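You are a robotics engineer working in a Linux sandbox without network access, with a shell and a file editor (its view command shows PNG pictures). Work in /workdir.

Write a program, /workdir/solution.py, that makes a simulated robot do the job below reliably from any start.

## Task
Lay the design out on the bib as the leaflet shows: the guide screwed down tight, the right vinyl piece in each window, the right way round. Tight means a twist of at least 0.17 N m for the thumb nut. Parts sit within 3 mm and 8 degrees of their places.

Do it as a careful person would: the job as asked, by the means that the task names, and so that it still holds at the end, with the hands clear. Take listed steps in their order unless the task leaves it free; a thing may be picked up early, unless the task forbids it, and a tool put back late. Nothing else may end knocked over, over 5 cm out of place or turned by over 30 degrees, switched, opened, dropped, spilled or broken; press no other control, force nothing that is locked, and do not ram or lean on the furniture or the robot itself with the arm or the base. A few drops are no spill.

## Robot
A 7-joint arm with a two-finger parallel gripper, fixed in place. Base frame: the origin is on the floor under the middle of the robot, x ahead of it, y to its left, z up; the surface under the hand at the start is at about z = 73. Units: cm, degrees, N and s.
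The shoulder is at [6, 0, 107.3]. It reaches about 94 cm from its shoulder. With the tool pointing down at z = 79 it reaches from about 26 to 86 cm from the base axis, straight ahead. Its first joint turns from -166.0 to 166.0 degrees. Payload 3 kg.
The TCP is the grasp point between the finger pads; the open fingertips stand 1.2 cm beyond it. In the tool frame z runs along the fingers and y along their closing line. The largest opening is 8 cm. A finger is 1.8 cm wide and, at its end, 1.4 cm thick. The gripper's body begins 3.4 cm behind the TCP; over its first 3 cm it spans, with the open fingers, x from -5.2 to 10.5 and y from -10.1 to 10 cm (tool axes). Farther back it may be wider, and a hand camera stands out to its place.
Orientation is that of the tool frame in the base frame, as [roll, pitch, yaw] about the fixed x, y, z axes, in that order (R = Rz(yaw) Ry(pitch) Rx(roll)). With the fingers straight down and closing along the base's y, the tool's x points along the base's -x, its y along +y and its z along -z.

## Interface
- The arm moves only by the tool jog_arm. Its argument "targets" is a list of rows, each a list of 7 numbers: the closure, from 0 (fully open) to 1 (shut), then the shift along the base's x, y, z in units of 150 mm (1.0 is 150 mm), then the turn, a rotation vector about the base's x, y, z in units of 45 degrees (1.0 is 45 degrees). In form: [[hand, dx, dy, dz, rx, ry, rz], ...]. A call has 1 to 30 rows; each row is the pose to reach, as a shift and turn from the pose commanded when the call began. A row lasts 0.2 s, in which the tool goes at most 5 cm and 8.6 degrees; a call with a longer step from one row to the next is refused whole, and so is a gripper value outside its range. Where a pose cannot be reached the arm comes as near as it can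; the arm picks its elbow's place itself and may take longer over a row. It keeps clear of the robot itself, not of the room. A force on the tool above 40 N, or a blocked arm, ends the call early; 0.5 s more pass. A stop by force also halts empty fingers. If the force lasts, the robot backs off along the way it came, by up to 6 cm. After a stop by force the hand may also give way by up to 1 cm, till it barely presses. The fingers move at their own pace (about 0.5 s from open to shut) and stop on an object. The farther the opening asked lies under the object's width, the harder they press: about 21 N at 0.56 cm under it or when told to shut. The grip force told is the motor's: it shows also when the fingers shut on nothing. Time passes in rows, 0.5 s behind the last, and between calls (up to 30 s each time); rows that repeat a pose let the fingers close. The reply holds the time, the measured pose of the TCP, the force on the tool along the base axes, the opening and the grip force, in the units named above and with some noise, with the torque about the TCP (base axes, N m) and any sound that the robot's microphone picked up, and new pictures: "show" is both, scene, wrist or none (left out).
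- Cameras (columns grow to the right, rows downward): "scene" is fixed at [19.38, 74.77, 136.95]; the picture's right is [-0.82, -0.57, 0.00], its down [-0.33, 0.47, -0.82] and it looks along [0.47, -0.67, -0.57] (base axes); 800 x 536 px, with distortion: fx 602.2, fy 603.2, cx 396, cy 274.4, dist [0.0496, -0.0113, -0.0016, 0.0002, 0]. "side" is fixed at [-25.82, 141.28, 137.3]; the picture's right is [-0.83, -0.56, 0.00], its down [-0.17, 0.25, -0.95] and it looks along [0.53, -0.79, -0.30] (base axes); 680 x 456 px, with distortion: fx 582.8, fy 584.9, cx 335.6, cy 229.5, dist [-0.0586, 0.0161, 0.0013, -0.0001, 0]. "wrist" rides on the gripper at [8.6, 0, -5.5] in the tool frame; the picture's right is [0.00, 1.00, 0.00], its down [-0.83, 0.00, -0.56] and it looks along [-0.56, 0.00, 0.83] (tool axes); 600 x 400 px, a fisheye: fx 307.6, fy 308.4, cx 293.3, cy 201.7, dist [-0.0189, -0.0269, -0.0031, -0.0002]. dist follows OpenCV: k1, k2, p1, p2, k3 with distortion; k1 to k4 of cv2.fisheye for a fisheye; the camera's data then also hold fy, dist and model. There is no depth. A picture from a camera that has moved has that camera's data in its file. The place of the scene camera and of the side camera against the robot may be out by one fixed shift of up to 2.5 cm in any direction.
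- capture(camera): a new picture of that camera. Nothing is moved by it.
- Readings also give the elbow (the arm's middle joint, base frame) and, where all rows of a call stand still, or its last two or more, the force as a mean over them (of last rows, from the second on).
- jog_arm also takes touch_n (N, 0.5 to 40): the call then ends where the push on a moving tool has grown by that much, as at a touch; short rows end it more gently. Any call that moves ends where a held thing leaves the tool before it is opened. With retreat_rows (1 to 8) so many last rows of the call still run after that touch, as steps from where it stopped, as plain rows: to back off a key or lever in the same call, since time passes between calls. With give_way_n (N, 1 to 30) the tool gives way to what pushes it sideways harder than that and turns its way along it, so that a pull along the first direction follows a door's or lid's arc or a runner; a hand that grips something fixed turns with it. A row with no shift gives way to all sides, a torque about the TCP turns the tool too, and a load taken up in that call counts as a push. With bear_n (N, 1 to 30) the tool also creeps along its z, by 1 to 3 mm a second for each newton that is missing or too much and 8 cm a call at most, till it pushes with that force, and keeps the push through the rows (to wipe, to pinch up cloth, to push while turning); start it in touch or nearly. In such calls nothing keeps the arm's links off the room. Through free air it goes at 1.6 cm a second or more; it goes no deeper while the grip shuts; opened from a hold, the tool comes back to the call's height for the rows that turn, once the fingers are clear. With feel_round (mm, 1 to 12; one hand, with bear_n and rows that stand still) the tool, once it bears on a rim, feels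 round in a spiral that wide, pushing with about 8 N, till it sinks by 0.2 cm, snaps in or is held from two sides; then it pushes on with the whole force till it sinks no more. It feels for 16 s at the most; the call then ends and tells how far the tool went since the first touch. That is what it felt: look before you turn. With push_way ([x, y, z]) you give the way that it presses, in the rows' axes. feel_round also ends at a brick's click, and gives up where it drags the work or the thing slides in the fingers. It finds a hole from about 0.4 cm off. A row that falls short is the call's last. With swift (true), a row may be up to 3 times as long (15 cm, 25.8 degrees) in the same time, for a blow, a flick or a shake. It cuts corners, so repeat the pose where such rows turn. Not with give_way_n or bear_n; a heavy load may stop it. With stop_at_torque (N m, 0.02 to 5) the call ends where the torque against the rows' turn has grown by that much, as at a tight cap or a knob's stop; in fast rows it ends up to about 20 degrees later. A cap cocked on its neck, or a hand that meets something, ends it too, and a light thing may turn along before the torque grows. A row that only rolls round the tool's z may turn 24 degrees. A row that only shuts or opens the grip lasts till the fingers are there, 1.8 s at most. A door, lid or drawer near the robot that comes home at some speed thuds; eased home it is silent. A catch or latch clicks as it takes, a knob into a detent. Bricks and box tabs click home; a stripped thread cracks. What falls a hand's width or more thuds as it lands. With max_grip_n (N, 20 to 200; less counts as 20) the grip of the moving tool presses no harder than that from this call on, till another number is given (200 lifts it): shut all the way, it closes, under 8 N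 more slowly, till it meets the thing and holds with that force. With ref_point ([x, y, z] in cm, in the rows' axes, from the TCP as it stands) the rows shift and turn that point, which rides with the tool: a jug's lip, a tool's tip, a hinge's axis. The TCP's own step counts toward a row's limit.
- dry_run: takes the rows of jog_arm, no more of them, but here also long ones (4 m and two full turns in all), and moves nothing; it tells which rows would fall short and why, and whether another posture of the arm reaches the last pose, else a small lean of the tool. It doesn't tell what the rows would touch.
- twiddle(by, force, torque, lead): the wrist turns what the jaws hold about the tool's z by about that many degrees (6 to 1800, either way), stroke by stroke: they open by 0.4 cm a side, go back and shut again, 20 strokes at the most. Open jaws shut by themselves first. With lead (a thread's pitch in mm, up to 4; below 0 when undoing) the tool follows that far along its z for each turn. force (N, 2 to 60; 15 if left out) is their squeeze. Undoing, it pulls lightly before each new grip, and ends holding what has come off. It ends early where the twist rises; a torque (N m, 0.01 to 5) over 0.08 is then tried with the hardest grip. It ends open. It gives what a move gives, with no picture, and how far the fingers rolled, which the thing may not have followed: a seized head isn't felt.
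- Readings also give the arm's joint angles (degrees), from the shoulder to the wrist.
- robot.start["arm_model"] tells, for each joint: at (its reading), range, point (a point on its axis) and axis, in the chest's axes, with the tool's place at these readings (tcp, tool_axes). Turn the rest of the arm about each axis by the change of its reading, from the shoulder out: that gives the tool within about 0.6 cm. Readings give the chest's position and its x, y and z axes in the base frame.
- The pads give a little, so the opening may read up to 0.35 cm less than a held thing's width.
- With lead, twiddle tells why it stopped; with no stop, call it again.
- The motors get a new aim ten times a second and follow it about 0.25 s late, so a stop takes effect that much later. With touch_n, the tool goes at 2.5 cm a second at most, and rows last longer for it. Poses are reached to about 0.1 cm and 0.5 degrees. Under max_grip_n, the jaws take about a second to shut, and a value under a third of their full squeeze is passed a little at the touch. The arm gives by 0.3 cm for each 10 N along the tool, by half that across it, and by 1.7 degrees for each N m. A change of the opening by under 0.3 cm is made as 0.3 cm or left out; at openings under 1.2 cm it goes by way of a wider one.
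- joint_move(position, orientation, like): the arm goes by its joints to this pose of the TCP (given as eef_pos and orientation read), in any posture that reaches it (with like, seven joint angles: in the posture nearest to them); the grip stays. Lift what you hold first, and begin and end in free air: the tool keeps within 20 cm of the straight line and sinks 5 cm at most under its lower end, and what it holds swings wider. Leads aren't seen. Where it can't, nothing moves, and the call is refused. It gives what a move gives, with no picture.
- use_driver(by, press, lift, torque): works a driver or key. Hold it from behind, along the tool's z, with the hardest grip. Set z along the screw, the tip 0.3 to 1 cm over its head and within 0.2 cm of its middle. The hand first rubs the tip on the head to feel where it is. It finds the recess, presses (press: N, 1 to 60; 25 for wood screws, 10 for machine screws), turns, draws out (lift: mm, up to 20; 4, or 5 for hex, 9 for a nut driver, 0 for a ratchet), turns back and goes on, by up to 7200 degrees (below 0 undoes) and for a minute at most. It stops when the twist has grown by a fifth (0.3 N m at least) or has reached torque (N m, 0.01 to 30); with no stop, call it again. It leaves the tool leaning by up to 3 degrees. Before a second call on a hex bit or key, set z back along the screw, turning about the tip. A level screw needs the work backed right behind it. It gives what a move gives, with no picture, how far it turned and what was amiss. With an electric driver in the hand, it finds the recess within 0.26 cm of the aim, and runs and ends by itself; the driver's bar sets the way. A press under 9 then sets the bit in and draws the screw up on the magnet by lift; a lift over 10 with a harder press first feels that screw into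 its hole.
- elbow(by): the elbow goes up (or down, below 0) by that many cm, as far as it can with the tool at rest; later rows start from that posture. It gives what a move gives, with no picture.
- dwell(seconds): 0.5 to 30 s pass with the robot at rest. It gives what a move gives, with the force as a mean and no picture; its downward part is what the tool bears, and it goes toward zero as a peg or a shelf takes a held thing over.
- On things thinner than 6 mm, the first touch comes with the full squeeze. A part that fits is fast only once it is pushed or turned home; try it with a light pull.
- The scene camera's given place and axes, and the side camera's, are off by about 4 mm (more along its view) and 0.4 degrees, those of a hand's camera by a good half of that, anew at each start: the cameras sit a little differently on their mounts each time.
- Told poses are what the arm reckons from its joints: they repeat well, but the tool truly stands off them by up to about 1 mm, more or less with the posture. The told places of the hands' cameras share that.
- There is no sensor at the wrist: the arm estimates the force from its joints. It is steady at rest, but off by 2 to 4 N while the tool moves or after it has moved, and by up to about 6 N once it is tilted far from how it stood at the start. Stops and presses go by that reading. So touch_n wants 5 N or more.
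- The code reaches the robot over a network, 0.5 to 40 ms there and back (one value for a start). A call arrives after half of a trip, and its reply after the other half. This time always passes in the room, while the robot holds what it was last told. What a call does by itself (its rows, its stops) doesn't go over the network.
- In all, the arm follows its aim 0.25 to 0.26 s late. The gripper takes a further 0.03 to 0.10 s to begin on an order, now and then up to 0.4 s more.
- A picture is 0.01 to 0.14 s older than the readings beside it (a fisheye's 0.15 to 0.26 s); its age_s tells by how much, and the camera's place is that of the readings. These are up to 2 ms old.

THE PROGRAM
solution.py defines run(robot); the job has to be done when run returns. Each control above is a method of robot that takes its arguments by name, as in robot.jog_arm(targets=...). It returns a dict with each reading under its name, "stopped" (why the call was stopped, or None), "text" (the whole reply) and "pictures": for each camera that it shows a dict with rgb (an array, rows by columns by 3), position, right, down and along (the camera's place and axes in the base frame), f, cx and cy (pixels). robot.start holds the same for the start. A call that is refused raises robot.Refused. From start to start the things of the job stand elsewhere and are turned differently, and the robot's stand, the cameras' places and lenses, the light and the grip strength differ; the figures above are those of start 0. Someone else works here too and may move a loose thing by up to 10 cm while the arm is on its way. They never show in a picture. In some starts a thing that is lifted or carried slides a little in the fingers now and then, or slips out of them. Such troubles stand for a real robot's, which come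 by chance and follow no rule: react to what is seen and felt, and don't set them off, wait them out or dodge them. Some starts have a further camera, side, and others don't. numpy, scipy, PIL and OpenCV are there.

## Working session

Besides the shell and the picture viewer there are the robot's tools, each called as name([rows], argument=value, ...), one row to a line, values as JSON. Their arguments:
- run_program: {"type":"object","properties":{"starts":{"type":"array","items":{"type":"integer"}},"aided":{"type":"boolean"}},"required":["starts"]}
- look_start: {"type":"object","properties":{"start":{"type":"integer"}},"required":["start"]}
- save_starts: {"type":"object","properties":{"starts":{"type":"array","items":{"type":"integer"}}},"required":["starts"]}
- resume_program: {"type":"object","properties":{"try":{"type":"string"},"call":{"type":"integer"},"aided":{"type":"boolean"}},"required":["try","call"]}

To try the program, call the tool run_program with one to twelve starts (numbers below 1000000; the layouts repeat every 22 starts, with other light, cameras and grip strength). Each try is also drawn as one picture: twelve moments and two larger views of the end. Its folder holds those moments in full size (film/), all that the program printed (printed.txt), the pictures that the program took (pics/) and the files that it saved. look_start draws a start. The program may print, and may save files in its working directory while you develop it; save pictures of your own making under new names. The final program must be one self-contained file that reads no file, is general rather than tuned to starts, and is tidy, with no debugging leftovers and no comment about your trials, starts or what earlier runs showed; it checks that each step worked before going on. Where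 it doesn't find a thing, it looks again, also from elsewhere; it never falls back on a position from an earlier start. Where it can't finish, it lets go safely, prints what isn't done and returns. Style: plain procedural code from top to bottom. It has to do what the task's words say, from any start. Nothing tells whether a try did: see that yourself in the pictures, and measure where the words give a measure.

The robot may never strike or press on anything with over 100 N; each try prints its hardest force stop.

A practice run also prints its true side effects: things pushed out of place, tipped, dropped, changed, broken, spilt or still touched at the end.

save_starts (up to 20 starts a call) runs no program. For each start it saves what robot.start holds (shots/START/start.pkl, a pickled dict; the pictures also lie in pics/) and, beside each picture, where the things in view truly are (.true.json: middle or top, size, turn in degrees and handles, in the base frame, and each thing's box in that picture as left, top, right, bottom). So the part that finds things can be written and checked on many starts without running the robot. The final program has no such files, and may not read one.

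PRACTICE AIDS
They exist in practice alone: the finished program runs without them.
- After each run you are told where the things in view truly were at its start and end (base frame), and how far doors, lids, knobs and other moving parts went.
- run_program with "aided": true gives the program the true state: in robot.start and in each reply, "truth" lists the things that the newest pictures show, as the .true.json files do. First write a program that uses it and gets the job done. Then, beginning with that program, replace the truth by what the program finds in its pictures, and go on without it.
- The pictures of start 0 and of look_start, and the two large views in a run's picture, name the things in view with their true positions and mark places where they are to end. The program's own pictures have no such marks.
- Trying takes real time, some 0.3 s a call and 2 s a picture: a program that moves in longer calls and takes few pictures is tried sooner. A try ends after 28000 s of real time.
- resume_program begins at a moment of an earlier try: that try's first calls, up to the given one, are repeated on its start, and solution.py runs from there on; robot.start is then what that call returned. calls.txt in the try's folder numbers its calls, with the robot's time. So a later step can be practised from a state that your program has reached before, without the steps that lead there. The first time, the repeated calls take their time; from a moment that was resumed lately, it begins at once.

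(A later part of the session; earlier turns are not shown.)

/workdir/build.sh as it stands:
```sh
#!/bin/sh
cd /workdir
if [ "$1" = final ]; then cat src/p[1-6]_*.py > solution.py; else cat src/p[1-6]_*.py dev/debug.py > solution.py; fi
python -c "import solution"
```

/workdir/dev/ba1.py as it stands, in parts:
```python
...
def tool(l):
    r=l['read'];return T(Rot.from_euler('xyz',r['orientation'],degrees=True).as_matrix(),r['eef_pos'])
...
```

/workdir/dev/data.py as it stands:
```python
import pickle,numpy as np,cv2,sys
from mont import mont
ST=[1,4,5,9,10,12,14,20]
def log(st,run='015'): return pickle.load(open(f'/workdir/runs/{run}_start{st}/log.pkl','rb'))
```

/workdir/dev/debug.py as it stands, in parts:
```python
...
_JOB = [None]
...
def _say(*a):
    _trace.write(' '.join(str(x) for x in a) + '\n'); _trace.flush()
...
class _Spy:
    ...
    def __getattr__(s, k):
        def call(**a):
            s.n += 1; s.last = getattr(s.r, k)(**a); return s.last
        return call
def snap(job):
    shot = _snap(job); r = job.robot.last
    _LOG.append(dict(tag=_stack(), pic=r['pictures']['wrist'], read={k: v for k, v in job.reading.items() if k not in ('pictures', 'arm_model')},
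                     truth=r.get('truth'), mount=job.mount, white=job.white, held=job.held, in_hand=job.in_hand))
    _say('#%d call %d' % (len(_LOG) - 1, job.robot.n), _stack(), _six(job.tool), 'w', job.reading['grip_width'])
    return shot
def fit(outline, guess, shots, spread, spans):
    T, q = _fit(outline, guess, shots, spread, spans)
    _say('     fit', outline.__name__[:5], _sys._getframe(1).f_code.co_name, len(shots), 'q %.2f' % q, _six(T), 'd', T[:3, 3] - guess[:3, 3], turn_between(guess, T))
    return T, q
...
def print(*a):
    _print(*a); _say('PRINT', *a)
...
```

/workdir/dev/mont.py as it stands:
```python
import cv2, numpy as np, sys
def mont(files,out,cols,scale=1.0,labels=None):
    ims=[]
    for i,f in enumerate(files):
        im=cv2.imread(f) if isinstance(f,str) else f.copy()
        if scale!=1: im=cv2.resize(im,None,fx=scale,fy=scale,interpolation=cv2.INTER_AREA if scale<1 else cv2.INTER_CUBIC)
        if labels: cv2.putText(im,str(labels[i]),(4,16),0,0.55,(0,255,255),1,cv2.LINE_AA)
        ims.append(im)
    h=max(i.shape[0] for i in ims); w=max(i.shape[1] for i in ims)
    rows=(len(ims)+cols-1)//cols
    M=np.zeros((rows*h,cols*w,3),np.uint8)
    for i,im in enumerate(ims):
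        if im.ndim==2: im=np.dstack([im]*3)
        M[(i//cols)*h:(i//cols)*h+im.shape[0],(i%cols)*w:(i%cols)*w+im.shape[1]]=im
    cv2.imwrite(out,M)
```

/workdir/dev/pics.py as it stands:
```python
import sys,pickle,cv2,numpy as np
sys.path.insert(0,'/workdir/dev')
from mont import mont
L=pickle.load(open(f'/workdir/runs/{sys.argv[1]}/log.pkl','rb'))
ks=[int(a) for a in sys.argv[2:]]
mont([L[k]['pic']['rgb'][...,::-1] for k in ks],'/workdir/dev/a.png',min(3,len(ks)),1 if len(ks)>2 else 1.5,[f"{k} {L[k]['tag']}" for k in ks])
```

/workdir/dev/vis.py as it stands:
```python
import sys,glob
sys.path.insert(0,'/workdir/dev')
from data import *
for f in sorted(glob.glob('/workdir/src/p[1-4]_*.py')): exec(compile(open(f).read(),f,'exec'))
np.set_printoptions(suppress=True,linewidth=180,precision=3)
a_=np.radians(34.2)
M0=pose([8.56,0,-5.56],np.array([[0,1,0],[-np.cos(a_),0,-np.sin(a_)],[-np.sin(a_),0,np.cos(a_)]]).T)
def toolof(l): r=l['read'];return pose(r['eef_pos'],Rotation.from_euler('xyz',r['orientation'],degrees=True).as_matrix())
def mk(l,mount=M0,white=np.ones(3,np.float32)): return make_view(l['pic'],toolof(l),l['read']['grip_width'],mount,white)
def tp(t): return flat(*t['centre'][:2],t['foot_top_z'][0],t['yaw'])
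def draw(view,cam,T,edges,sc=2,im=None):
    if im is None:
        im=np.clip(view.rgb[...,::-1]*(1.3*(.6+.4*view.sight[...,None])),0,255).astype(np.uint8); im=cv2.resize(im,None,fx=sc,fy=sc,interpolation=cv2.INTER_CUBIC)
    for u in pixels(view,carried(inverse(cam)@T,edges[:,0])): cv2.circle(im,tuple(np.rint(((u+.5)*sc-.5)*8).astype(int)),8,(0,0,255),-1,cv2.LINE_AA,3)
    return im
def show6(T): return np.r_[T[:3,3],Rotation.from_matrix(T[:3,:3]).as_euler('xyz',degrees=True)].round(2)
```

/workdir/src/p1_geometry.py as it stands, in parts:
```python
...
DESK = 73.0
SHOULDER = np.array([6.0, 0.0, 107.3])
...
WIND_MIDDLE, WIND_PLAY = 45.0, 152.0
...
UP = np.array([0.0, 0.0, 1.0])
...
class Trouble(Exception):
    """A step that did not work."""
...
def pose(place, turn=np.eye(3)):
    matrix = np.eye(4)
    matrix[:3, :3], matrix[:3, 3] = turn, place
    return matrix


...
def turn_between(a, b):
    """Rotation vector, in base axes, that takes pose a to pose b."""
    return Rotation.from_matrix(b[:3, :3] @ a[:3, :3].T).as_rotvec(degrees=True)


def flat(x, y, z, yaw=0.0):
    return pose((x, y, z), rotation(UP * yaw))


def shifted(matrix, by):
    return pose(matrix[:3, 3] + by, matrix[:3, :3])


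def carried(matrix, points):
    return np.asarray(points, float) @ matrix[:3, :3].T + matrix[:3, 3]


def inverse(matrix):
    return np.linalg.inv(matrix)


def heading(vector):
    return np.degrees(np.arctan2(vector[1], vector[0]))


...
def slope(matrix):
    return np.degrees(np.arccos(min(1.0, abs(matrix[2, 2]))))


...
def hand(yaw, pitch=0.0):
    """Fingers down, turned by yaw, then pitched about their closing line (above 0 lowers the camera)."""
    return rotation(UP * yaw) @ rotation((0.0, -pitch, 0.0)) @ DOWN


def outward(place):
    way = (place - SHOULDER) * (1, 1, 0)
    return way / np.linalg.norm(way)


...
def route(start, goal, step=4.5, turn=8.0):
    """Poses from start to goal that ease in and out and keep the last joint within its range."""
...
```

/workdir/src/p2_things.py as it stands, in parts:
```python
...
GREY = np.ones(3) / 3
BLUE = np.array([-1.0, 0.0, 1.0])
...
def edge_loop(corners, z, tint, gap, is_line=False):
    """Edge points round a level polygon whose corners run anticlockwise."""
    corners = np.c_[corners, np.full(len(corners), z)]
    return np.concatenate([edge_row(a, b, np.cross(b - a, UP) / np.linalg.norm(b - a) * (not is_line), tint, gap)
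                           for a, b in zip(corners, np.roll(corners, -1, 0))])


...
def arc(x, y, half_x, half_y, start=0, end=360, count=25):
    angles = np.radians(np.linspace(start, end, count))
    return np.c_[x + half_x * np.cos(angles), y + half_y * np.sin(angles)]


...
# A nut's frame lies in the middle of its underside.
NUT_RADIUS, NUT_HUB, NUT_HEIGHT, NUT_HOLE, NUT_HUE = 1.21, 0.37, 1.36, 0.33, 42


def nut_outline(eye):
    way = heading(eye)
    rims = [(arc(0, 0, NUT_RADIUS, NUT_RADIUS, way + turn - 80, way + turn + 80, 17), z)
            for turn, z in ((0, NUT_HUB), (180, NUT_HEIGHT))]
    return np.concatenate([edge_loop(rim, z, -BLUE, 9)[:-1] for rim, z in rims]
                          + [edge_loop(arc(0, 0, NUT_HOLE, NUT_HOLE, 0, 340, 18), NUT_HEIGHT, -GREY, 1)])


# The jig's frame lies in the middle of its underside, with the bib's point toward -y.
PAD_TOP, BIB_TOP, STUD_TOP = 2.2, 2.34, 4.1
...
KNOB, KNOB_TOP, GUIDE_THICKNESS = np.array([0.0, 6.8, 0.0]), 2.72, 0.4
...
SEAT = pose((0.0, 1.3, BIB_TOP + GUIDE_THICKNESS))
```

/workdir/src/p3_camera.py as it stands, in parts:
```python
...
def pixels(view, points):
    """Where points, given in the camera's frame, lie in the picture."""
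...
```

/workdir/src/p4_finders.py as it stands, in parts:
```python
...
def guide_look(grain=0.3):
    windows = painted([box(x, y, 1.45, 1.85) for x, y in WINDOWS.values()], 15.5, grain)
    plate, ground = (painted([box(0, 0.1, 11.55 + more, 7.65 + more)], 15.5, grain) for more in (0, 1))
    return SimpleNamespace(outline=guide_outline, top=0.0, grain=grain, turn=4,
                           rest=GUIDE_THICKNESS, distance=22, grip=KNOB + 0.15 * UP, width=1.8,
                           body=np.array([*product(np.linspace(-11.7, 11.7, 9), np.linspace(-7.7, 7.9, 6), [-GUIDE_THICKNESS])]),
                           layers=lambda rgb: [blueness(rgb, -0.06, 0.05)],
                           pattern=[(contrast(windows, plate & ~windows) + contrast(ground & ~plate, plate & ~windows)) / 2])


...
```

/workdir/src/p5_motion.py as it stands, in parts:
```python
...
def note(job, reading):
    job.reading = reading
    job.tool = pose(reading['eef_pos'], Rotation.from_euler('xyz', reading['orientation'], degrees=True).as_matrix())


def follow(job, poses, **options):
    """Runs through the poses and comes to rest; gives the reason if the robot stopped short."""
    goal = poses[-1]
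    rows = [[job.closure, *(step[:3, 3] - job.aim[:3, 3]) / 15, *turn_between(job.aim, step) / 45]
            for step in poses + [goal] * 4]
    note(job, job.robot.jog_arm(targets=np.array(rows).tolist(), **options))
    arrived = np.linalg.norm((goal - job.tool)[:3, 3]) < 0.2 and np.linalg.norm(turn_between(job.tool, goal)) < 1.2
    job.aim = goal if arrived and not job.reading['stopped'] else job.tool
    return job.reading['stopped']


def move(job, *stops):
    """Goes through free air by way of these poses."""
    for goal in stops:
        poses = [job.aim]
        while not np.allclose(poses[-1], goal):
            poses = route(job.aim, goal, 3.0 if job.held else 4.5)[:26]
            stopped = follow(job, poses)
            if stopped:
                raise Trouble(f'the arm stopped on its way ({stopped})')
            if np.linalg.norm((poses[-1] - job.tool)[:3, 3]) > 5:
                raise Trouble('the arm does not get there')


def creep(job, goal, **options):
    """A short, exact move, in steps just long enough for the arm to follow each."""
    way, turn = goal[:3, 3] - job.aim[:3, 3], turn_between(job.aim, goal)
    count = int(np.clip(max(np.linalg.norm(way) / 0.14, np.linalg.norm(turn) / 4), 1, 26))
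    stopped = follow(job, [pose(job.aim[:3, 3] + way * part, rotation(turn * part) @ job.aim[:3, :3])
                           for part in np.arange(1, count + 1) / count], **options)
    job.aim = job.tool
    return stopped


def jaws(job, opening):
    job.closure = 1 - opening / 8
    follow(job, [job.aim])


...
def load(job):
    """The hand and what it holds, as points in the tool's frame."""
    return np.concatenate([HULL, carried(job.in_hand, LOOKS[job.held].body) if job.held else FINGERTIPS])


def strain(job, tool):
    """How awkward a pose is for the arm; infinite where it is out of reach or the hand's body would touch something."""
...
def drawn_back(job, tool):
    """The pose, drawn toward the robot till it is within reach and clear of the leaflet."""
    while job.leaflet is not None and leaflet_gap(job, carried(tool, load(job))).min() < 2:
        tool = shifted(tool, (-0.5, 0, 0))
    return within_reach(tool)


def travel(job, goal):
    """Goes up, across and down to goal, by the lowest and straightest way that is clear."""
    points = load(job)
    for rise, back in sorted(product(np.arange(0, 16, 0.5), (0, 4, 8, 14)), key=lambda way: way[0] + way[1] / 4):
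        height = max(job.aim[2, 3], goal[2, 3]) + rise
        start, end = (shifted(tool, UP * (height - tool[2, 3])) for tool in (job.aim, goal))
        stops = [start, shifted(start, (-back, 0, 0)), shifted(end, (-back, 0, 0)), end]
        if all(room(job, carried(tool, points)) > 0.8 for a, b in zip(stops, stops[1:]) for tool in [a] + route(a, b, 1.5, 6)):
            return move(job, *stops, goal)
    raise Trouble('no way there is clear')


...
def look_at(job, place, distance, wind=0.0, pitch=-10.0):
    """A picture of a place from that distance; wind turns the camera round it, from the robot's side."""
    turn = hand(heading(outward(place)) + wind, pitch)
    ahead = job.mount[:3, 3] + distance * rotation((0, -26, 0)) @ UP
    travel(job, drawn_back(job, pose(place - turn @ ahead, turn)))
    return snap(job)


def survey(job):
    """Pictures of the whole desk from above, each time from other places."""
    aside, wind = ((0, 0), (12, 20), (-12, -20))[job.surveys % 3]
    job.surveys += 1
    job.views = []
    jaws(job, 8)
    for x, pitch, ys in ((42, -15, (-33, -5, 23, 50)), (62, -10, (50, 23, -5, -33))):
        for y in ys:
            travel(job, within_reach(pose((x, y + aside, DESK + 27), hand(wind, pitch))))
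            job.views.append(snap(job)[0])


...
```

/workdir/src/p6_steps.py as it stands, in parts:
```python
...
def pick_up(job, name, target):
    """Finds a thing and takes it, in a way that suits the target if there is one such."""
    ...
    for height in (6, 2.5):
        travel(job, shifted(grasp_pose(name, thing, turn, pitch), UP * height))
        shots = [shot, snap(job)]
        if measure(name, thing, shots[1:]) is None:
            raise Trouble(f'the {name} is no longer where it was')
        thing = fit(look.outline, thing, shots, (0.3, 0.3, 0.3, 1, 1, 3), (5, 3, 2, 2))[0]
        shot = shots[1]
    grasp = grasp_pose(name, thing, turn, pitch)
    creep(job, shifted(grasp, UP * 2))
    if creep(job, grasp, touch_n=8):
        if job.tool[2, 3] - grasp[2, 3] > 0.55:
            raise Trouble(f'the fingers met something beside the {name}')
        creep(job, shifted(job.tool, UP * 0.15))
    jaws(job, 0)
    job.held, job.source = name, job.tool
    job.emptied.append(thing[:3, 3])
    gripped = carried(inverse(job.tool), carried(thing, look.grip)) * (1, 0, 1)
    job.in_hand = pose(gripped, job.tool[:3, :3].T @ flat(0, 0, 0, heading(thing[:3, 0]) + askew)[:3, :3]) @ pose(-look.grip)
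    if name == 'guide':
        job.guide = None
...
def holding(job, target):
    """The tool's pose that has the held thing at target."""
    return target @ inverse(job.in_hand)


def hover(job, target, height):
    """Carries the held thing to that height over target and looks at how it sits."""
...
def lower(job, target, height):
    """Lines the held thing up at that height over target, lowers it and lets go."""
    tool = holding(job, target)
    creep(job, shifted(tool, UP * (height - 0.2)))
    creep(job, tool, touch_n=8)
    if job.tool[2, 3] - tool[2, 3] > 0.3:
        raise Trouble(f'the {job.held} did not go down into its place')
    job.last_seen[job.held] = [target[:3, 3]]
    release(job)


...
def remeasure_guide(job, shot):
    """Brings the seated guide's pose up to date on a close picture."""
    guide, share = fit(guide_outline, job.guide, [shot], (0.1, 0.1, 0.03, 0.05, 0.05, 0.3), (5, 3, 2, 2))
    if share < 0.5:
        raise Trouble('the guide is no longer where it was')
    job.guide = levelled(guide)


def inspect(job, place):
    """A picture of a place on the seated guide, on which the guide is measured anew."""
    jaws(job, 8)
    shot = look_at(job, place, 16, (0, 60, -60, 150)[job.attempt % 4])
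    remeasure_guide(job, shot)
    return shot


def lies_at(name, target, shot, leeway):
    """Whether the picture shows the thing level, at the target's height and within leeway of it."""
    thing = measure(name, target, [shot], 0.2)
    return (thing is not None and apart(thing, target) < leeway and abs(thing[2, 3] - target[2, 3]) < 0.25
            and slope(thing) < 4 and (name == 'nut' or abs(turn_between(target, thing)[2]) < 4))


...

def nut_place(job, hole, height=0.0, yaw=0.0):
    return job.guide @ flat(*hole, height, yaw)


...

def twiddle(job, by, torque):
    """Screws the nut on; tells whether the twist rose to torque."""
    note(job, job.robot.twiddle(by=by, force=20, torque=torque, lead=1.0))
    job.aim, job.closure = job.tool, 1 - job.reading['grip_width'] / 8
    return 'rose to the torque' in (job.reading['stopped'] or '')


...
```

```bash
cd /workdir && python - <<'E'
import pickle
L=pickle.load(open('runs/018_start1/log.pkl','rb'))
for k,l in enumerate(L):
    r=l['read']
    if k%3==0 or k>76: print(k,l['tag'][-28:],r['eef_pos'],r['orientation'][2],r['joint angles'],r['elbow'])
    if k>99: break
print(L[86]['truth'][-3:], L[85]['truth'][-3:])
E
python dev/pics.py 018_start1 85 86 94 95 96 97
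```

```text
0 get_bearings>survey [42.01, -33.02, 100.06] 180.0 [2.5, 1.4, -41.9, 126.5, -9.6, 64.5, -34.5] [13.1, -5.22, 138.69]
3 get_bearings>survey [41.98, 49.96, 100.0] 180.0 [45.9, 20.9, 5.7, 99.6, 10.3, 69.5, 47.0] [18.6, 14.19, 133.89]
6 get_bearings>survey [61.94, -5.0, 100.01] 179.7 [7.5, 12.3, -13.1, 111.9, 1.9, 66.2, -6.2] [20.68, 0.11, 136.51]
9 calibrate>look_at [70.52, 45.32, 82.77] 126.5 [40.2, 64.6, -9.9, 52.8, 10.3, 63.0, 84.8] [31.41, 19.6, 113.47]
12 calibrate>look_at [70.31, 47.37, 81.86] -133.6 [34.5, 70.4, 4.3, 43.0, -4.3, 66.7, -8.8] [32.49, 18.91, 110.21]
15 calibrate>look_at [68.55, 45.65, 82.82] 41.3 [20.4, 63.3, 27.1, 60.2, -27.5, 62.2, -174.3] [34.23, 14.5, 114.9]
18 seat_guide>look_at [70.7, 11.18, 87.27] -81.3 [12.9, 33.1, -1.3, 101.7, -12.8, 46.7, -78.0] [29.6, 5.2, 129.31]
21 seat_guide>pick_up [69.4, 39.74, 77.85] -132.0 [31.7, 58.8, 0.4, 70.7, -0.3, 50.9, -15.8] [32.58, 16.5, 116.6]
24 seat_guide>hover>check_hold [79.0, 10.24, 81.14] -36.6 [-3.3, 53.3, 14.9, 77.7, -14.3, 50.2, -128.5] [36.2, 0.4, 119.78]
27 seat_guide>find>spot>look_at [70.69, 9.31, 89.18] -111.5 [9.6, 31.5, -0.7, 100.6, -4.7, 50.8, -56.3] [29.19, 3.81, 129.91]
30 de>pick_up>find>spot>look_at [72.3, 9.87, 90.04] 128.3 [22.3, 34.6, -17.2, 96.0, 17.4, 54.2, 48.9] [29.51, 7.0, 128.89]
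33 at_guide>pick_up>find>survey [41.96, 34.99, 99.94] -160.3 [36.3, 4.5, 6.1, 121.9, 5.8, 67.5, 19.9] [14.08, 7.0, 138.19]
36 at_guide>pick_up>find>survey [61.98, 35.01, 99.96] -160.1 [29.7, 29.2, 2.2, 86.3, 1.0, 74.2, 11.4] [25.49, 11.5, 130.9]
39 de>pick_up>find>spot>look_at [70.92, 10.43, 89.94] -21.8 [4.5, 27.5, 5.5, 109.5, -13.6, 35.4, -138.5] [27.71, 2.5, 131.5]
42 at_guide>pick_up>find>survey [41.96, 10.99, 99.95] 159.7 [9.7, -17.4, 3.7, 146.7, 10.4, 63.5, 27.7] [4.4, 0.29, 139.9]
45 at_guide>pick_up>find>survey [62.0, 11.01, 99.93] 159.6 [3.8, 12.8, 6.2, 111.3, 4.2, 64.6, 28.3] [20.89, 1.9, 136.3]
48 de>pick_up>find>spot>look_at [73.46, 10.15, 90.03] -171.8 [5.3, 39.7, 4.2, 84.1, -2.9, 66.1, 1.9] [32.4, 3.01, 126.4]
51 at_guide>pick_up>find>survey [41.98, 23.02, 99.96] 179.9 [9.4, -8.7, 20.0, 137.2, 11.2, 64.5, 23.0] [8.4, 3.29, 139.7]
54 at_guide>pick_up>find>survey [61.96, 23.02, 99.94] 179.9 [3.4, 19.9, 20.0, 102.4, -3.0, 68.0, 24.3] [23.79, 3.9, 134.39]
57 seat_guide>find>spot>look_at [70.64, 10.42, 89.23] 128.2 [2.5, 31.7, 6.5, 100.8, 1.2, 50.0, 59.1] [29.5, 1.98, 129.91]
60 de>pick_up>find>spot>look_at [70.94, 10.34, 90.01] -21.9 [-25.8, 34.4, 38.9, 107.3, -39.6, 42.6, -122.6] [29.1, -5.4, 129.81]
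63 at_guide>pick_up>find>survey [41.98, 35.01, 100.06] -160.1 [-65.9, -15.7, 104.8, 121.1, 21.1, 70.7, 7.8] [8.99, 12.9, 137.18]
66 at_guide>pick_up>find>survey [62.0, 35.02, 100.01] -160.2 [-106.8, -43.9, 122.1, 84.5, 36.7, 82.4, -8.3] [19.92, 21.99, 127.12]
69 de>pick_up>find>spot>look_at [73.48, 10.15, 89.99] -171.7 [-133.6, -55.1, 125.6, 81.5, 42.6, 76.3, -21.4] [30.6, 16.11, 121.4]
72 seat_guide>pick_up [37.58, -26.79, 77.78] -176.6 [-154.4, -35.6, 126.1, 145.2, 69.6, 30.5, -92.5] [28.99, 3.61, 130.21]
75 seat_guide>hover>check_hold [79.04, 10.39, 81.15] -36.5 [-140.9, -62.4, 136.5, 77.1, 44.2, 55.8, -155.5] [33.51, 15.0, 116.6]
77 seat_guide>look_at [74.1, 10.29, 88.08] -171.6 [-129.1, -66.9, 113.3, 78.3, 56.9, 82.7, -26.0] [31.0, 18.81, 116.7]
78 fasten>inspect>look_at [68.74, 20.8, 84.13] -161.6 [-115.4, -66.3, 115.4, 87.5, 58.0, 76.4, -29.0] [25.81, 24.19, 116.8]
79 en>pick_up>find>spot>look_at [74.2, 33.96, 83.65] -153.4 [-132.7, -79.3, 121.4, 41.3, 56.6, 88.1, -14.1] [32.79, 18.59, 108.89]
80 fasten>pick_up [74.13, 33.97, 81.04] -129.8 [-121.8, -74.8, 122.5, 63.7, 60.4, 69.5, -45.8] [28.61, 23.21, 111.29]
81 fasten>pick_up [74.16, 33.94, 77.59] -129.8 [-123.0, -78.0, 124.0, 61.9, 61.6, 67.4, -45.6] [29.1, 22.98, 109.41]
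82 fasten>pick_up>check_hold [74.12, 33.89, 76.72] -130.3 [-123.2, -78.8, 124.2, 61.5, 62.0, 66.9, -45.2] [29.21, 22.9, 108.89]
83 fasten>hover>check_hold [65.91, 19.77, 80.91] -117.3 [-110.2, -59.9, 120.9, 103.2, 61.1, 57.2, -78.5] [22.79, 25.2, 119.51]
84 fasten>hover>check_hold [65.93, 19.83, 79.38] -117.3 [-110.6, -61.5, 122.1, 102.6, 61.9, 56.0, -78.3] [23.11, 25.48, 118.5]
85 fasten>inspect>look_at [68.79, 20.78, 84.22] -161.7 [-115.7, -65.9, 115.7, 87.4, 57.5, 76.2, -28.8] [25.79, 24.1, 116.91]
86 fasten>inspect>look_at [68.68, 20.76, 84.32] -161.8 [-116.4, -64.5, 117.3, 87.6, 55.8, 75.5, -28.1] [25.98, 23.68, 117.5]
87 fasten>inspect>look_at [70.1, -0.54, 84.19] 179.7 [-130.8, -64.8, 114.2, 93.2, 58.6, 74.9, -31.0] [31.31, 17.8, 117.71]
88 en>pick_up>find>spot>look_at [62.99, 34.03, 83.66] -149.3 [-105.3, -64.0, 119.3, 86.8, 54.5, 74.1, -27.3] [20.9, 27.19, 117.5]
89 fasten>pick_up [61.11, 32.87, 80.96] -90.2 [-102.2, -55.9, 126.5, 102.1, 56.3, 53.0, -91.0] [18.6, 26.91, 120.91]
90 fasten>pick_up [60.97, 32.82, 77.59] -89.7 [-103.9, -58.9, 129.3, 101.0, 58.8, 50.7, -92.5] [19.32, 27.41, 119.21]
91 fasten>pick_up>check_hold [60.95, 32.76, 76.62] -89.2 [-104.6, -59.9, 130.0, 100.3, 59.3, 50.6, -93.3] [19.69, 27.4, 118.58]
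92 fasten>hover>check_hold [67.03, -0.51, 80.81] -135.7 [-125.2, -59.7, 118.8, 107.9, 63.6, 56.7, -81.0] [28.8, 19.82, 119.81]
93 fasten>hover>check_hold [66.98, -0.58, 79.36] -136.2 [-126.0, -60.9, 120.2, 107.5, 64.9, 55.7, -81.1] [29.2, 19.8, 119.01]
94 fasten>inspect>look_at [70.18, -0.46, 84.26] 180.0 [-130.9, -65.4, 113.8, 92.5, 58.9, 76.0, -31.2] [31.4, 17.81, 117.41]
95 fasten>inspect>look_at [70.2, -0.57, 84.3] 179.3 [-131.2, -64.3, 114.7, 93.0, 57.9, 74.8, -30.3] [31.43, 17.61, 117.89]
96 fasten>inspect>look_at [68.53, 2.1, 84.25] -120.5 [-123.4, -58.7, 117.6, 102.4, 49.6, 60.4, -83.9] [28.1, 20.2, 120.42]
97 fasten>inspect>look_at [68.55, 2.12, 84.25] -120.4 [-123.9, -58.2, 118.3, 102.1, 48.5, 60.5, -83.3] [28.2, 19.89, 120.6]
98 ce>pick_up>find>spot>look_at [74.02, -31.02, 83.66] -55.9 [-156.7, -84.1, 102.6, 79.1, 81.4, 68.8, -178.4] [38.2, 5.09, 108.69]
99 lay_piece>pick_up [75.53, -31.52, 83.66] -50.1 [-163.4, -93.4, 90.6, 67.4, 92.6, 84.1, -180.9] [38.6, 1.09, 105.29]
100 ce>pick_up>find>spot>look_at [75.55, -31.17, 84.93] -58.9 [-163.8, -90.7, 92.1, 66.7, 89.2, 84.8, -171.5] [38.58, 0.91, 106.61]
[{'name': 'thumb nut', 'centre': [65.8, 19.8, 76.5], 'size': [2.5, 2.5, 1.4], 'yaw': 94.0, 'tilt': 0, 'foot_top_z': [75.8, 77.2]}, {'name': 'guide tray', 'centre': [69.5, 43.3, 73.6], 'size': [26.0, 32.0, 1.3], 'yaw': -92.0, 'tilt': 0, 'foot_top_z': [73.0, 74.3]}, {'name': 'bib design leaflet', 'centre': [96.5, 9.5, 86.3], 'size': [42.0, 19.3, 26.5], 'yaw': -90.0, 'tilt': 0, 'foot_top_z': [73.0, 99.5]}] [{'name': 'thumb nut', 'centre': [65.9, 19.8, 77.1], 'size': [2.5, 2.5, 1.4], 'yaw': 106.0, 'tilt': 0, 'foot_top_z': [76.4, 77.8]}, {'name': 'guide tray', 'centre': [69.5, 43.3, 73.6], 'size': [26.0, 32.0, 1.3], 'yaw': -92.0, 'tilt': 0, 'foot_top_z': [73.0, 74.3]},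 {'name': 'bib design leaflet', 'centre': [96.5, 9.5, 86.3], 'size': [42.0, 19.3, 26.5], 'yaw': -90.0, 'tilt': 0, 'foot_top_z': [73.0, 99.5]}]
```

View /workdir/dev/a.png

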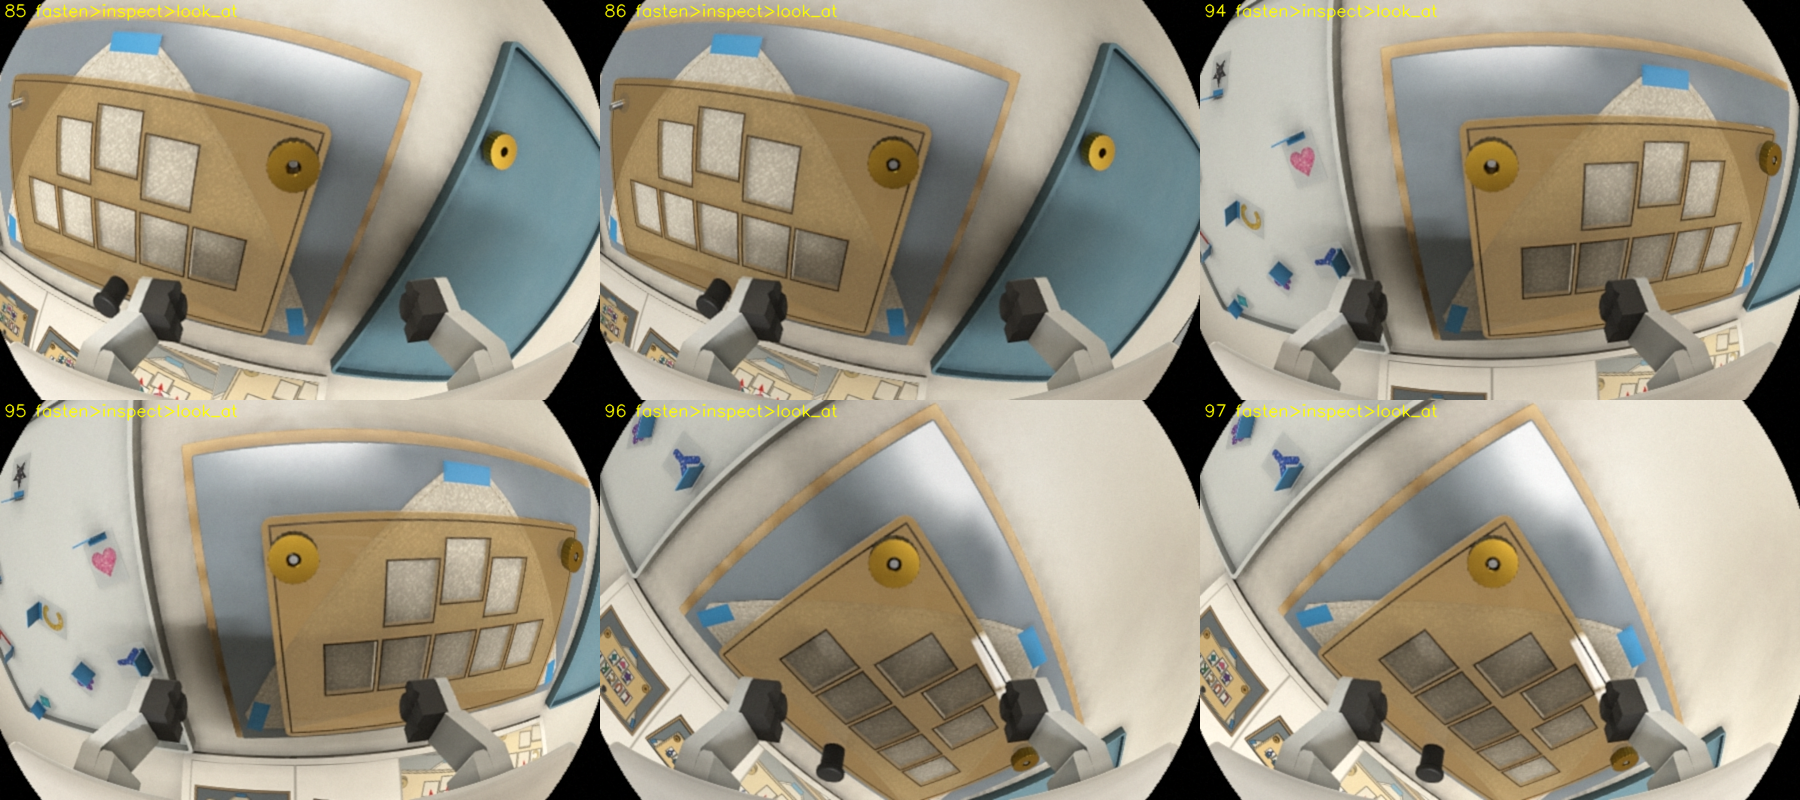

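```bash
cd /workdir && cat > solution.py <<'E'
import numpy as np
def show(t,r): print(t,r['clock'],r['eef_pos'],r['orientation'],r['joint angles'],r['elbow'],r['stopped'],[l for l in r['text'].split('\n') if not l.startswith(('clock', 'eef_pos', 'orientation', 'ft_force', 'mean force', 'moment', 'grip_width', 'finger_force', 'joint', 'elbow:', 'chest'))])
def run(robot):
    r=robot.start; show('start',r)
    for by in (3,10,30):
        try: r=robot.elbow(by=by); show('elbow %g'%by,r)
        except robot.Refused as e: print('refused',e)
    r=robot.jog_arm(targets=[[0,0,0,0,0,0,0]]*4); show('hold',r)
    r=robot.jog_arm(targets=[[0,0,0,k*.2,0,0,0] for k in range(1,5)]+[[0,0,0,.8,0,0,0]]*3); show('up',r)
    try:
        r=robot.joint_move(position=r['eef_pos'],orientation=r['orientation'],like=[8,30,0,100,0,55,-130]); show('jm',r)
    except robot.Refused as e: print('refused',e)
    r=robot.jog_arm(targets=[[0,0,0,0,0,0,0]]*4); show('hold',r)
E
```

```text
(no output)
```

resume_program(try="runs/018_start1", call=180, aided=true)

```text
start 1: the program ran to its end; ended at 334 s after 7 calls; force stops 0; side effects: none; picture: runs/019_start1/film.png
truly, at the start (base frame, cm): pressing jig middle [70.9, 9.8, 75.0], turned -87.0 degrees; vinyl letter middle [42.1, -11.8, 74.0], turned -77.0 degrees; vinyl letter middle [49.7, -10.4, 74.0], turned -177.0 degrees; vinyl heart motif middle [67.4, -13.6, 74.5], turned 103.0 degrees; vinyl letter middle [75.7, -13.4, 74.5], turned 13.0 degrees; vinyl letter middle [75.2, -33.1, 74.5], turned -45.0 degrees; vinyl diamond motif middle [83.2, -29.7, 74.5], turned -148.0 degrees; vinyl letter middle [72.0, -21.5, 74.5], turned 156.0 degrees; vinyl flower motif middle [78.2, -19.9, 74.5], turned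 47.0 degrees; placement guide middle [69.6, 46.4, 75.0], turned 178.0 degrees; thumb nut middle [61.0, 32.8, 74.2], turned 138.0 degrees; thumb nut middle [74.2, 33.9, 74.2], turned 88.0 degrees
truly, at the end (base frame, cm): pressing jig middle [71.0, 9.9, 75.0], turned -87.0 degrees; vinyl letter middle [42.1, -11.8, 74.0], turned -77.0 degrees; vinyl letter middle [49.7, -10.4, 74.0], turned -177.0 degrees; vinyl heart motif middle [67.4, -13.6, 74.5], turned 103.0 degrees; vinyl letter middle [75.7, -13.4, 74.5], turned 13.0 degrees; vinyl letter middle [75.2, -33.1, 74.5], turned -45.0 degrees; vinyl diamond motif middle [83.2, -29.7, 74.5], turned -148.0 degrees; vinyl letter middle [72.0, -21.5, 74.5], turned 156.0 degrees; vinyl flower motif middle [78.2, -19.9, 74.5], turned 47.0 degrees; placement guide middle [65.9, 11.2, 100.8], turned -72.0 degrees; thumb nut middle [61.0, 32.8, 74.2], turned 138.0 degrees; thumb nut middle [74.2, 33.9, 74.2], turned 88.0 degrees; bib design leaflet middle [96.5, 9.5, 86.3], turned -90.0 degrees; guide tray middle [69.5, 43.3, 73.6], turned -92.0 degrees; transfer tray middle [70.0, -23.0, 73.6], turned -90.0 degrees
start 325.4 [70.91, 10.37, 90.01] [179.8, -9.8, -21.9] [-25.8, 34.4, 38.9, 107.3, -39.6, 42.6, -122.6] [29.09, -5.39, 129.82] None ['taken']
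elbow 3 326.6 [70.94, 10.47, 89.99] [179.9, -9.8, -21.9] [-6.8, 28.7, 17.7, 108.8, -22.5, 37.3, -132.6] [28.2, -0.1, 131.19] None []
elbow 10 327.4 [70.94, 10.45, 89.98] [179.8, -9.8, -21.9] [-6.8, 28.7, 17.7, 108.8, -22.6, 37.3, -132.6] [28.2, -0.1, 131.19] None ['out of reach, approached as far as the arm can: row 1']
elbow 30 328.2 [70.94, 10.44, 89.97] [179.8, -9.8, -21.9] [-6.8, 28.7, 17.7, 108.8, -22.6, 37.3, -132.6] [28.2, -0.1, 131.19] None ['out of reach, approached as far as the arm can: row 1']
hold 329.5 [70.94, 10.45, 89.97] [179.8, -9.8, -21.9] [-6.8, 28.7, 17.7, 108.8, -22.6, 37.3, -132.6] [28.2, -0.1, 131.19] None []
up 331.4 [70.94, 10.41, 102.04] [179.8, -9.8, -21.9] [-9.5, 18.7, 21.6, 104.9, -15.9, 50.5, -138.1] [23.6, 0.11, 134.82] None []
jm 332.5 [70.95, 10.44, 102.04] [179.8, -9.8, -21.9] [-0.2, 17.8, 11.4, 105.0, -11.6, 49.9, -140.8] [23.39, 1.58, 134.91] None []
hold 333.8 [70.95, 10.44, 102.03] [179.8, -9.8, -21.9] [-0.3, 17.8, 11.4, 105.0, -11.7, 49.9, -140.8] [23.39, 1.58, 134.91] None []
```

```bash
cd /workdir && cat > dev/t15.py <<'E'
from vis import *
import pickle
L=pickle.load(open('/workdir/runs/018_start1/log.pkl','rb'))
def shot(k):
    l=L[k]; v=mk(l,l['mount'],l['white']); return v,v.tool@l['mount']
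def outline2(eye):
    way = heading(eye)
    top = edge_loop(arc(0, 0, NUT_RADIUS, NUT_RADIUS, way - 80, way + 80, 17), NUT_HEIGHT, GREY, 9)[:-1]
    return np.concatenate([nut_outline(eye), top])
for ks,xy in (([78],(65.88,19.83)),([85],(65.88,19.83)),([86],(65.8,19.83)),([87],(67.05,-.5)),([94],(67.05,-.5)),([95],(67.0,-.5)),([96],(67.0,-.5)),([97],(67.0,-.5)),([95,96],(67.0,-.5))):
    S=[shot(k) for k in ks]; out=[]
    for ol in (nut_outline,outline2):
      for z in (75.8,76.4):
        T,q=fit(ol,flat(*xy,z),S,(.08,.08,.3,1,1,1),(5,3,2,2)); out.append('%s q%.2f'%(show6(T)[:3],q))
    print(ks,*out)
ims=[]
for k,xy,z in ((85,(65.88,19.83),76.4),(86,(65.8,19.83),75.8),(94,(67.05,-.5),76.4),(96,(67,-.5),75.8)):
    v,c=shot(k); im=draw(v,c,flat(*xy,z),nut_outline((inverse(flat(*xy,z))@c)[:3,3]),sc=6); u=(pixels(v,carried(inverse(c),(*xy,z+1)))*6).astype(int)
    ims.append(im[u[1]-220:u[1]+220,u[0]-220:u[0]+220])
cv2.imwrite('a.png',np.hstack(ims))
E
cd dev && python t15.py
```

```text
[78] [65.84 19.8  75.73] q0.31 [65.86 19.85 76.39] q0.24 [65.83 19.79 75.77] q0.27 [65.86 19.85 76.39] q0.22
[85] [65.88 19.82 76.47] q0.82 [65.87 19.82 76.5 ] q0.82 [65.88 19.82 76.5 ] q0.86 [65.87 19.82 76.52] q0.86
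[86] [65.8  19.83 75.89] q0.92 [65.8  19.83 75.93] q0.92 [65.81 19.83 75.86] q0.91 [65.8  19.83 75.89] q0.91
[87] [67.03 -0.54 75.69] q0.29 [67.04 -0.6  76.37] q0.19 [67.12 -0.55 75.41] q0.33 [67.03 -0.57 76.24] q0.19
[94] [67.08 -0.5  76.38] q0.86 [67.07 -0.5  76.42] q0.84 [67.07 -0.5  76.41] q0.84 [67.07 -0.5  76.43] q0.84
[95] [66.96 -0.51 75.87] q0.88 [66.95 -0.51 75.91] q0.90 [66.96 -0.51 75.84] q0.90 [66.95 -0.51 75.86] q0.90
[96] [66.95 -0.54 75.92] q0.84 [66.95 -0.57 76.  ] q0.86 [66.96 -0.54 75.89] q0.86 [66.95 -0.56 75.92] q0.86
[97] [66.98 -0.55 75.9 ] q0.84 [66.97 -0.58 75.98] q0.85 [66.99 -0.54 75.82] q0.86 [66.99 -0.54 75.85] q0.86
[95, 96] [66.96 -0.51 75.85] q0.88 [66.96 -0.52 75.86] q0.86 [66.96 -0.52 75.84] q0.87 [66.96 -0.52 75.84] q0.87
```

View /workdir/dev/a.png

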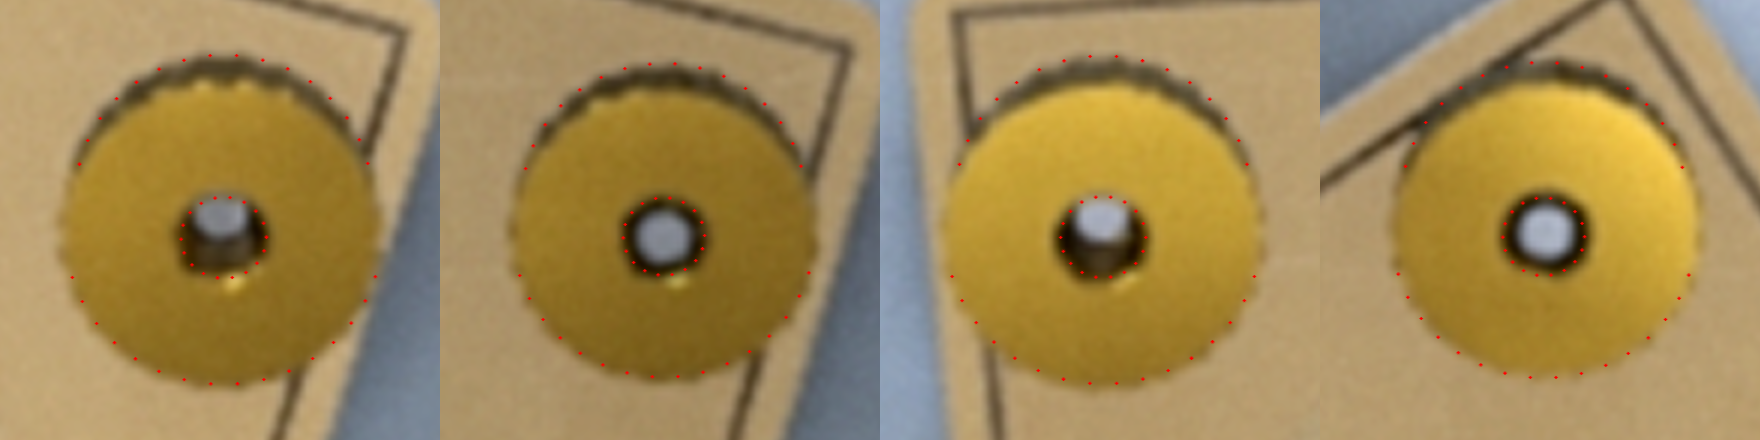

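```bash
cd /workdir && python - <<'E'
p='src/p2_things.py'; s=open(p).read()
s=s.replace("NUT_RADIUS, NUT_HUB, NUT_HEIGHT, NUT_HOLE, NUT_HUE = 1.21, 0.37, 1.36, 0.33, 42","NUT_RADIUS, NUT_HUB, NUT_HEIGHT, NUT_HOLE, NUT_HUE = 1.21, 0.37, 1.36, 0.36, 42\nNUT_TRAVEL = 0.63")
a=s.index('def nut_outline'); b=s.index("# The jig's frame")
s=s[:a]+'''def nut_outline(eye):
    near, far = (arc(0, 0, NUT_RADIUS, NUT_RADIUS, way - 80, way + 80, 17) for way in (heading(eye), heading(-eye)))
    rims = [edge_loop(rim, z, tint, 9)[:-1]
            for rim, z, tint in ((near, NUT_HUB, -BLUE), (near, NUT_HEIGHT, GREY), (far, NUT_HEIGHT, -BLUE))]
    return np.concatenate(rims + [edge_loop(arc(0, 0, NUT_HOLE, NUT_HOLE, 0, 340, 18), NUT_HEIGHT, -GREY, 1)])


'''+s[b:]
open(p,'w').write(s)

p='src/p4_finders.py'; s=open(p).read()
s=s.replace("grip=KNOB + 0.15 * UP, width=1.8,","grip=KNOB + 0.15 * UP, width=4.0,")
open(p,'w').write(s)

p='src/p5_motion.py'; s=open(p).read()
a=s.index('def follow('); b=s.index('def creep(')
s=s[:a]+'''def is_at(job, goal, leeway):
    """Whether the tool is within leeway (cm, and six times as many degrees) of goal."""
    return np.linalg.norm((goal - job.tool)[:3, 3]) < leeway and np.linalg.norm(turn_between(job.tool, goal)) < 6 * leeway


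def follow(job, poses, **options):
    """Runs through the poses and comes to rest; gives the reason if the robot stopped short."""
    goal = poses[-1]
    rows = [[job.closure, *(step[:3, 3] - job.aim[:3, 3]) / 15, *turn_between(job.aim, step) / 45]
            for step in poses + [goal] * 4]
    note(job, job.robot.jog_arm(targets=np.array(rows).tolist(), **options))
    job.aim = goal if is_at(job, goal, 0.2) and not job.reading['stopped'] else job.tool
    return job.reading['stopped']


def move(job, *stops):
    """Goes through free air by way of these poses."""
    for goal in stops:
        for _ in range(3):
            if not np.allclose(job.aim, goal) and follow(job, route(job.aim, goal, 3.0 if job.held else 4.5)[:26]):
                raise Trouble(f'the arm stopped on its way ({job.reading["stopped"]})')
        if not is_at(job, goal, 3):
            raise Trouble('the arm does not get there')


'''+s[b:]
s=s.replace('''            return move(job, *stops, goal)
    raise Trouble('no way there is clear')
''','''            move(job, *stops)
            if abs(job.reading['joint angles'][2]) > 20 and job.held:
                note(job, job.robot.elbow(by=5))
            return move(job, goal)
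    raise Trouble('no way there is clear')


def straighten(job):
    """Once the elbow has wandered aside, brings the arm upright again, high over the desk."""
    if abs(job.reading['joint angles'][2]) > 25:
        way = outward(job.aim[:3, 3])
        travel(job, pose(SHOULDER * (1, 1, 0) + 56 * way + (DESK + 21) * UP, hand(heading(way) + WIND_MIDDLE)))
        note(job, job.robot.joint_move(position=job.reading['eef_pos'], orientation=job.reading['orientation'],
                                       like=[heading(way), 15, 0, 120, 0, 45, -WIND_MIDDLE]))
        job.aim = job.tool
''')
s=s.replace('''    travel(job, drawn_back(job, pose(place - turn @ ahead, turn)))
''','''    straighten(job)
    travel(job, drawn_back(job, pose(place - turn @ ahead, turn)))
''')
s=s.replace('''        for y in ys:
            travel(''','''        for y in ys:
            straighten(job)
            travel(''')
open(p,'w').write(s)

p='src/p6_steps.py'; s=open(p).read()
a=s.index('def nut_place('); b=s.index('def twiddle(')
s=s[:a]+'''def find_stud(job, hole):
    """Looks at the stud in this hole; gives its pose at the guide's top, in the guide's frame, and its nut's pose."""
    shot = inspect(job, carried(job.guide, (*hole, 0)))
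    job.jig = fit(jig_outline, job.jig, [shot], (0.2, 0.2, 0.02, 0.01, 0.01, 0.5), (8, 5, 3, 2, 2))[0]
    offset = carried(inverse(job.guide) @ job.jig @ SEAT, (*hole, 0))[:2] - hole
    stud = pose((*hole + np.clip(offset, -0.15, 0.15), 0))
    nut, share = fit(nut_outline, shifted(job.guide @ stud, UP * NUT_TRAVEL / 2), [shot], (0.08, 0.08, 0.3, 1, 1, 1), (5, 3, 2, 2))
    return stud, nut if share > 0.55 else None


def fasten(job, hole):
    stud, nut = find_stud(job, hole)
    if nut is None:
        pick_up(job, 'nut', None)
        seat = min((stud @ flat(0, 0, NUT_TRAVEL, yaw) for yaw in range(0, 360, 10)),
                   key=lambda seat: strain(job, holding(job, job.guide @ seat)))
        remeasure_guide(job, hover(job, job.guide @ seat, 1.3))
        lower(job, job.guide @ seat, 1.3)
        stud, nut = find_stud(job, hole)
        if nut is None:
            raise Trouble('the nut does not sit on its stud')
    place = np.r_[nut[:2, 3], job.guide[2, 3] + 1.9]
    jaws(job, 2 * NUT_RADIUS + 1.2)
    travel(job, pose(place + UP * 2.5, hand(heading(outward(place)) + WIND_MIDDLE)))
    for _ in range(5):
        if creep(job, pose(place, hand(heading(-job.aim[:3, 0]))), touch_n=8):
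            raise Trouble('the fingers met something beside the nut')
        if twiddle(job, 1800, 0.19):
            break
    else:
        raise Trouble('the nut does not get tight')
    twiddle(job, 60, 0.26)
    creep(job, shifted(job.aim, UP * 2.5))
    stud, nut = find_stud(job, hole)
    if nut is None or nut[2, 3] - job.guide[2, 3] > 0.6 * NUT_TRAVEL:
        raise Trouble('the nut is not down on the guide')
    job.finished.append(nut)
    job.last_seen['nut'] = []


'''+s[b:]
s=s.replace('''    creep(job, shifted(tool, UP * (height - 0.2)))
    creep(job, tool, touch_n=8)
''','''    creep(job, shifted(tool, UP * (height - 0.2)))
    if not is_at(job, shifted(tool, UP * (height - 0.2)), 0.2):
        raise Trouble(f'the arm does not get the {job.held} over its place')
    creep(job, tool, touch_n=8)
''')
s=s.replace('''    creep(job, shifted(grasp, UP * 2))
''','''    creep(job, shifted(grasp, UP * 2))
    if not is_at(job, shifted(grasp, UP * 2), 0.3):
        raise Trouble(f'the arm does not get over the {name}')
''')
s=s.replace('''            and slope(thing) < 4 and (name == 'nut' or abs(turn_between(target, thing)[2]) < 4))''','''            and slope(thing) < 4 and abs(turn_between(target, thing)[2]) < 4)''')
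open(p,'w').write(s)
p='dev/debug.py'; s=open(p).read()
s=s.replace("'w', job.reading['grip_width'])\n    return shot","'w', job.reading['grip_width'], 'q3', job.reading['joint angles'][2])\n    return shot")
s=s.replace("s.n += 1; s.last","s.n += 1\n            if k in ('elbow', 'joint_move'): _say('  POSTURE', k, _JOB[0].reading['joint angles'])\n            s.last")
open(p,'w').write(s)
E
./build.sh
```

```text
(no output)
```

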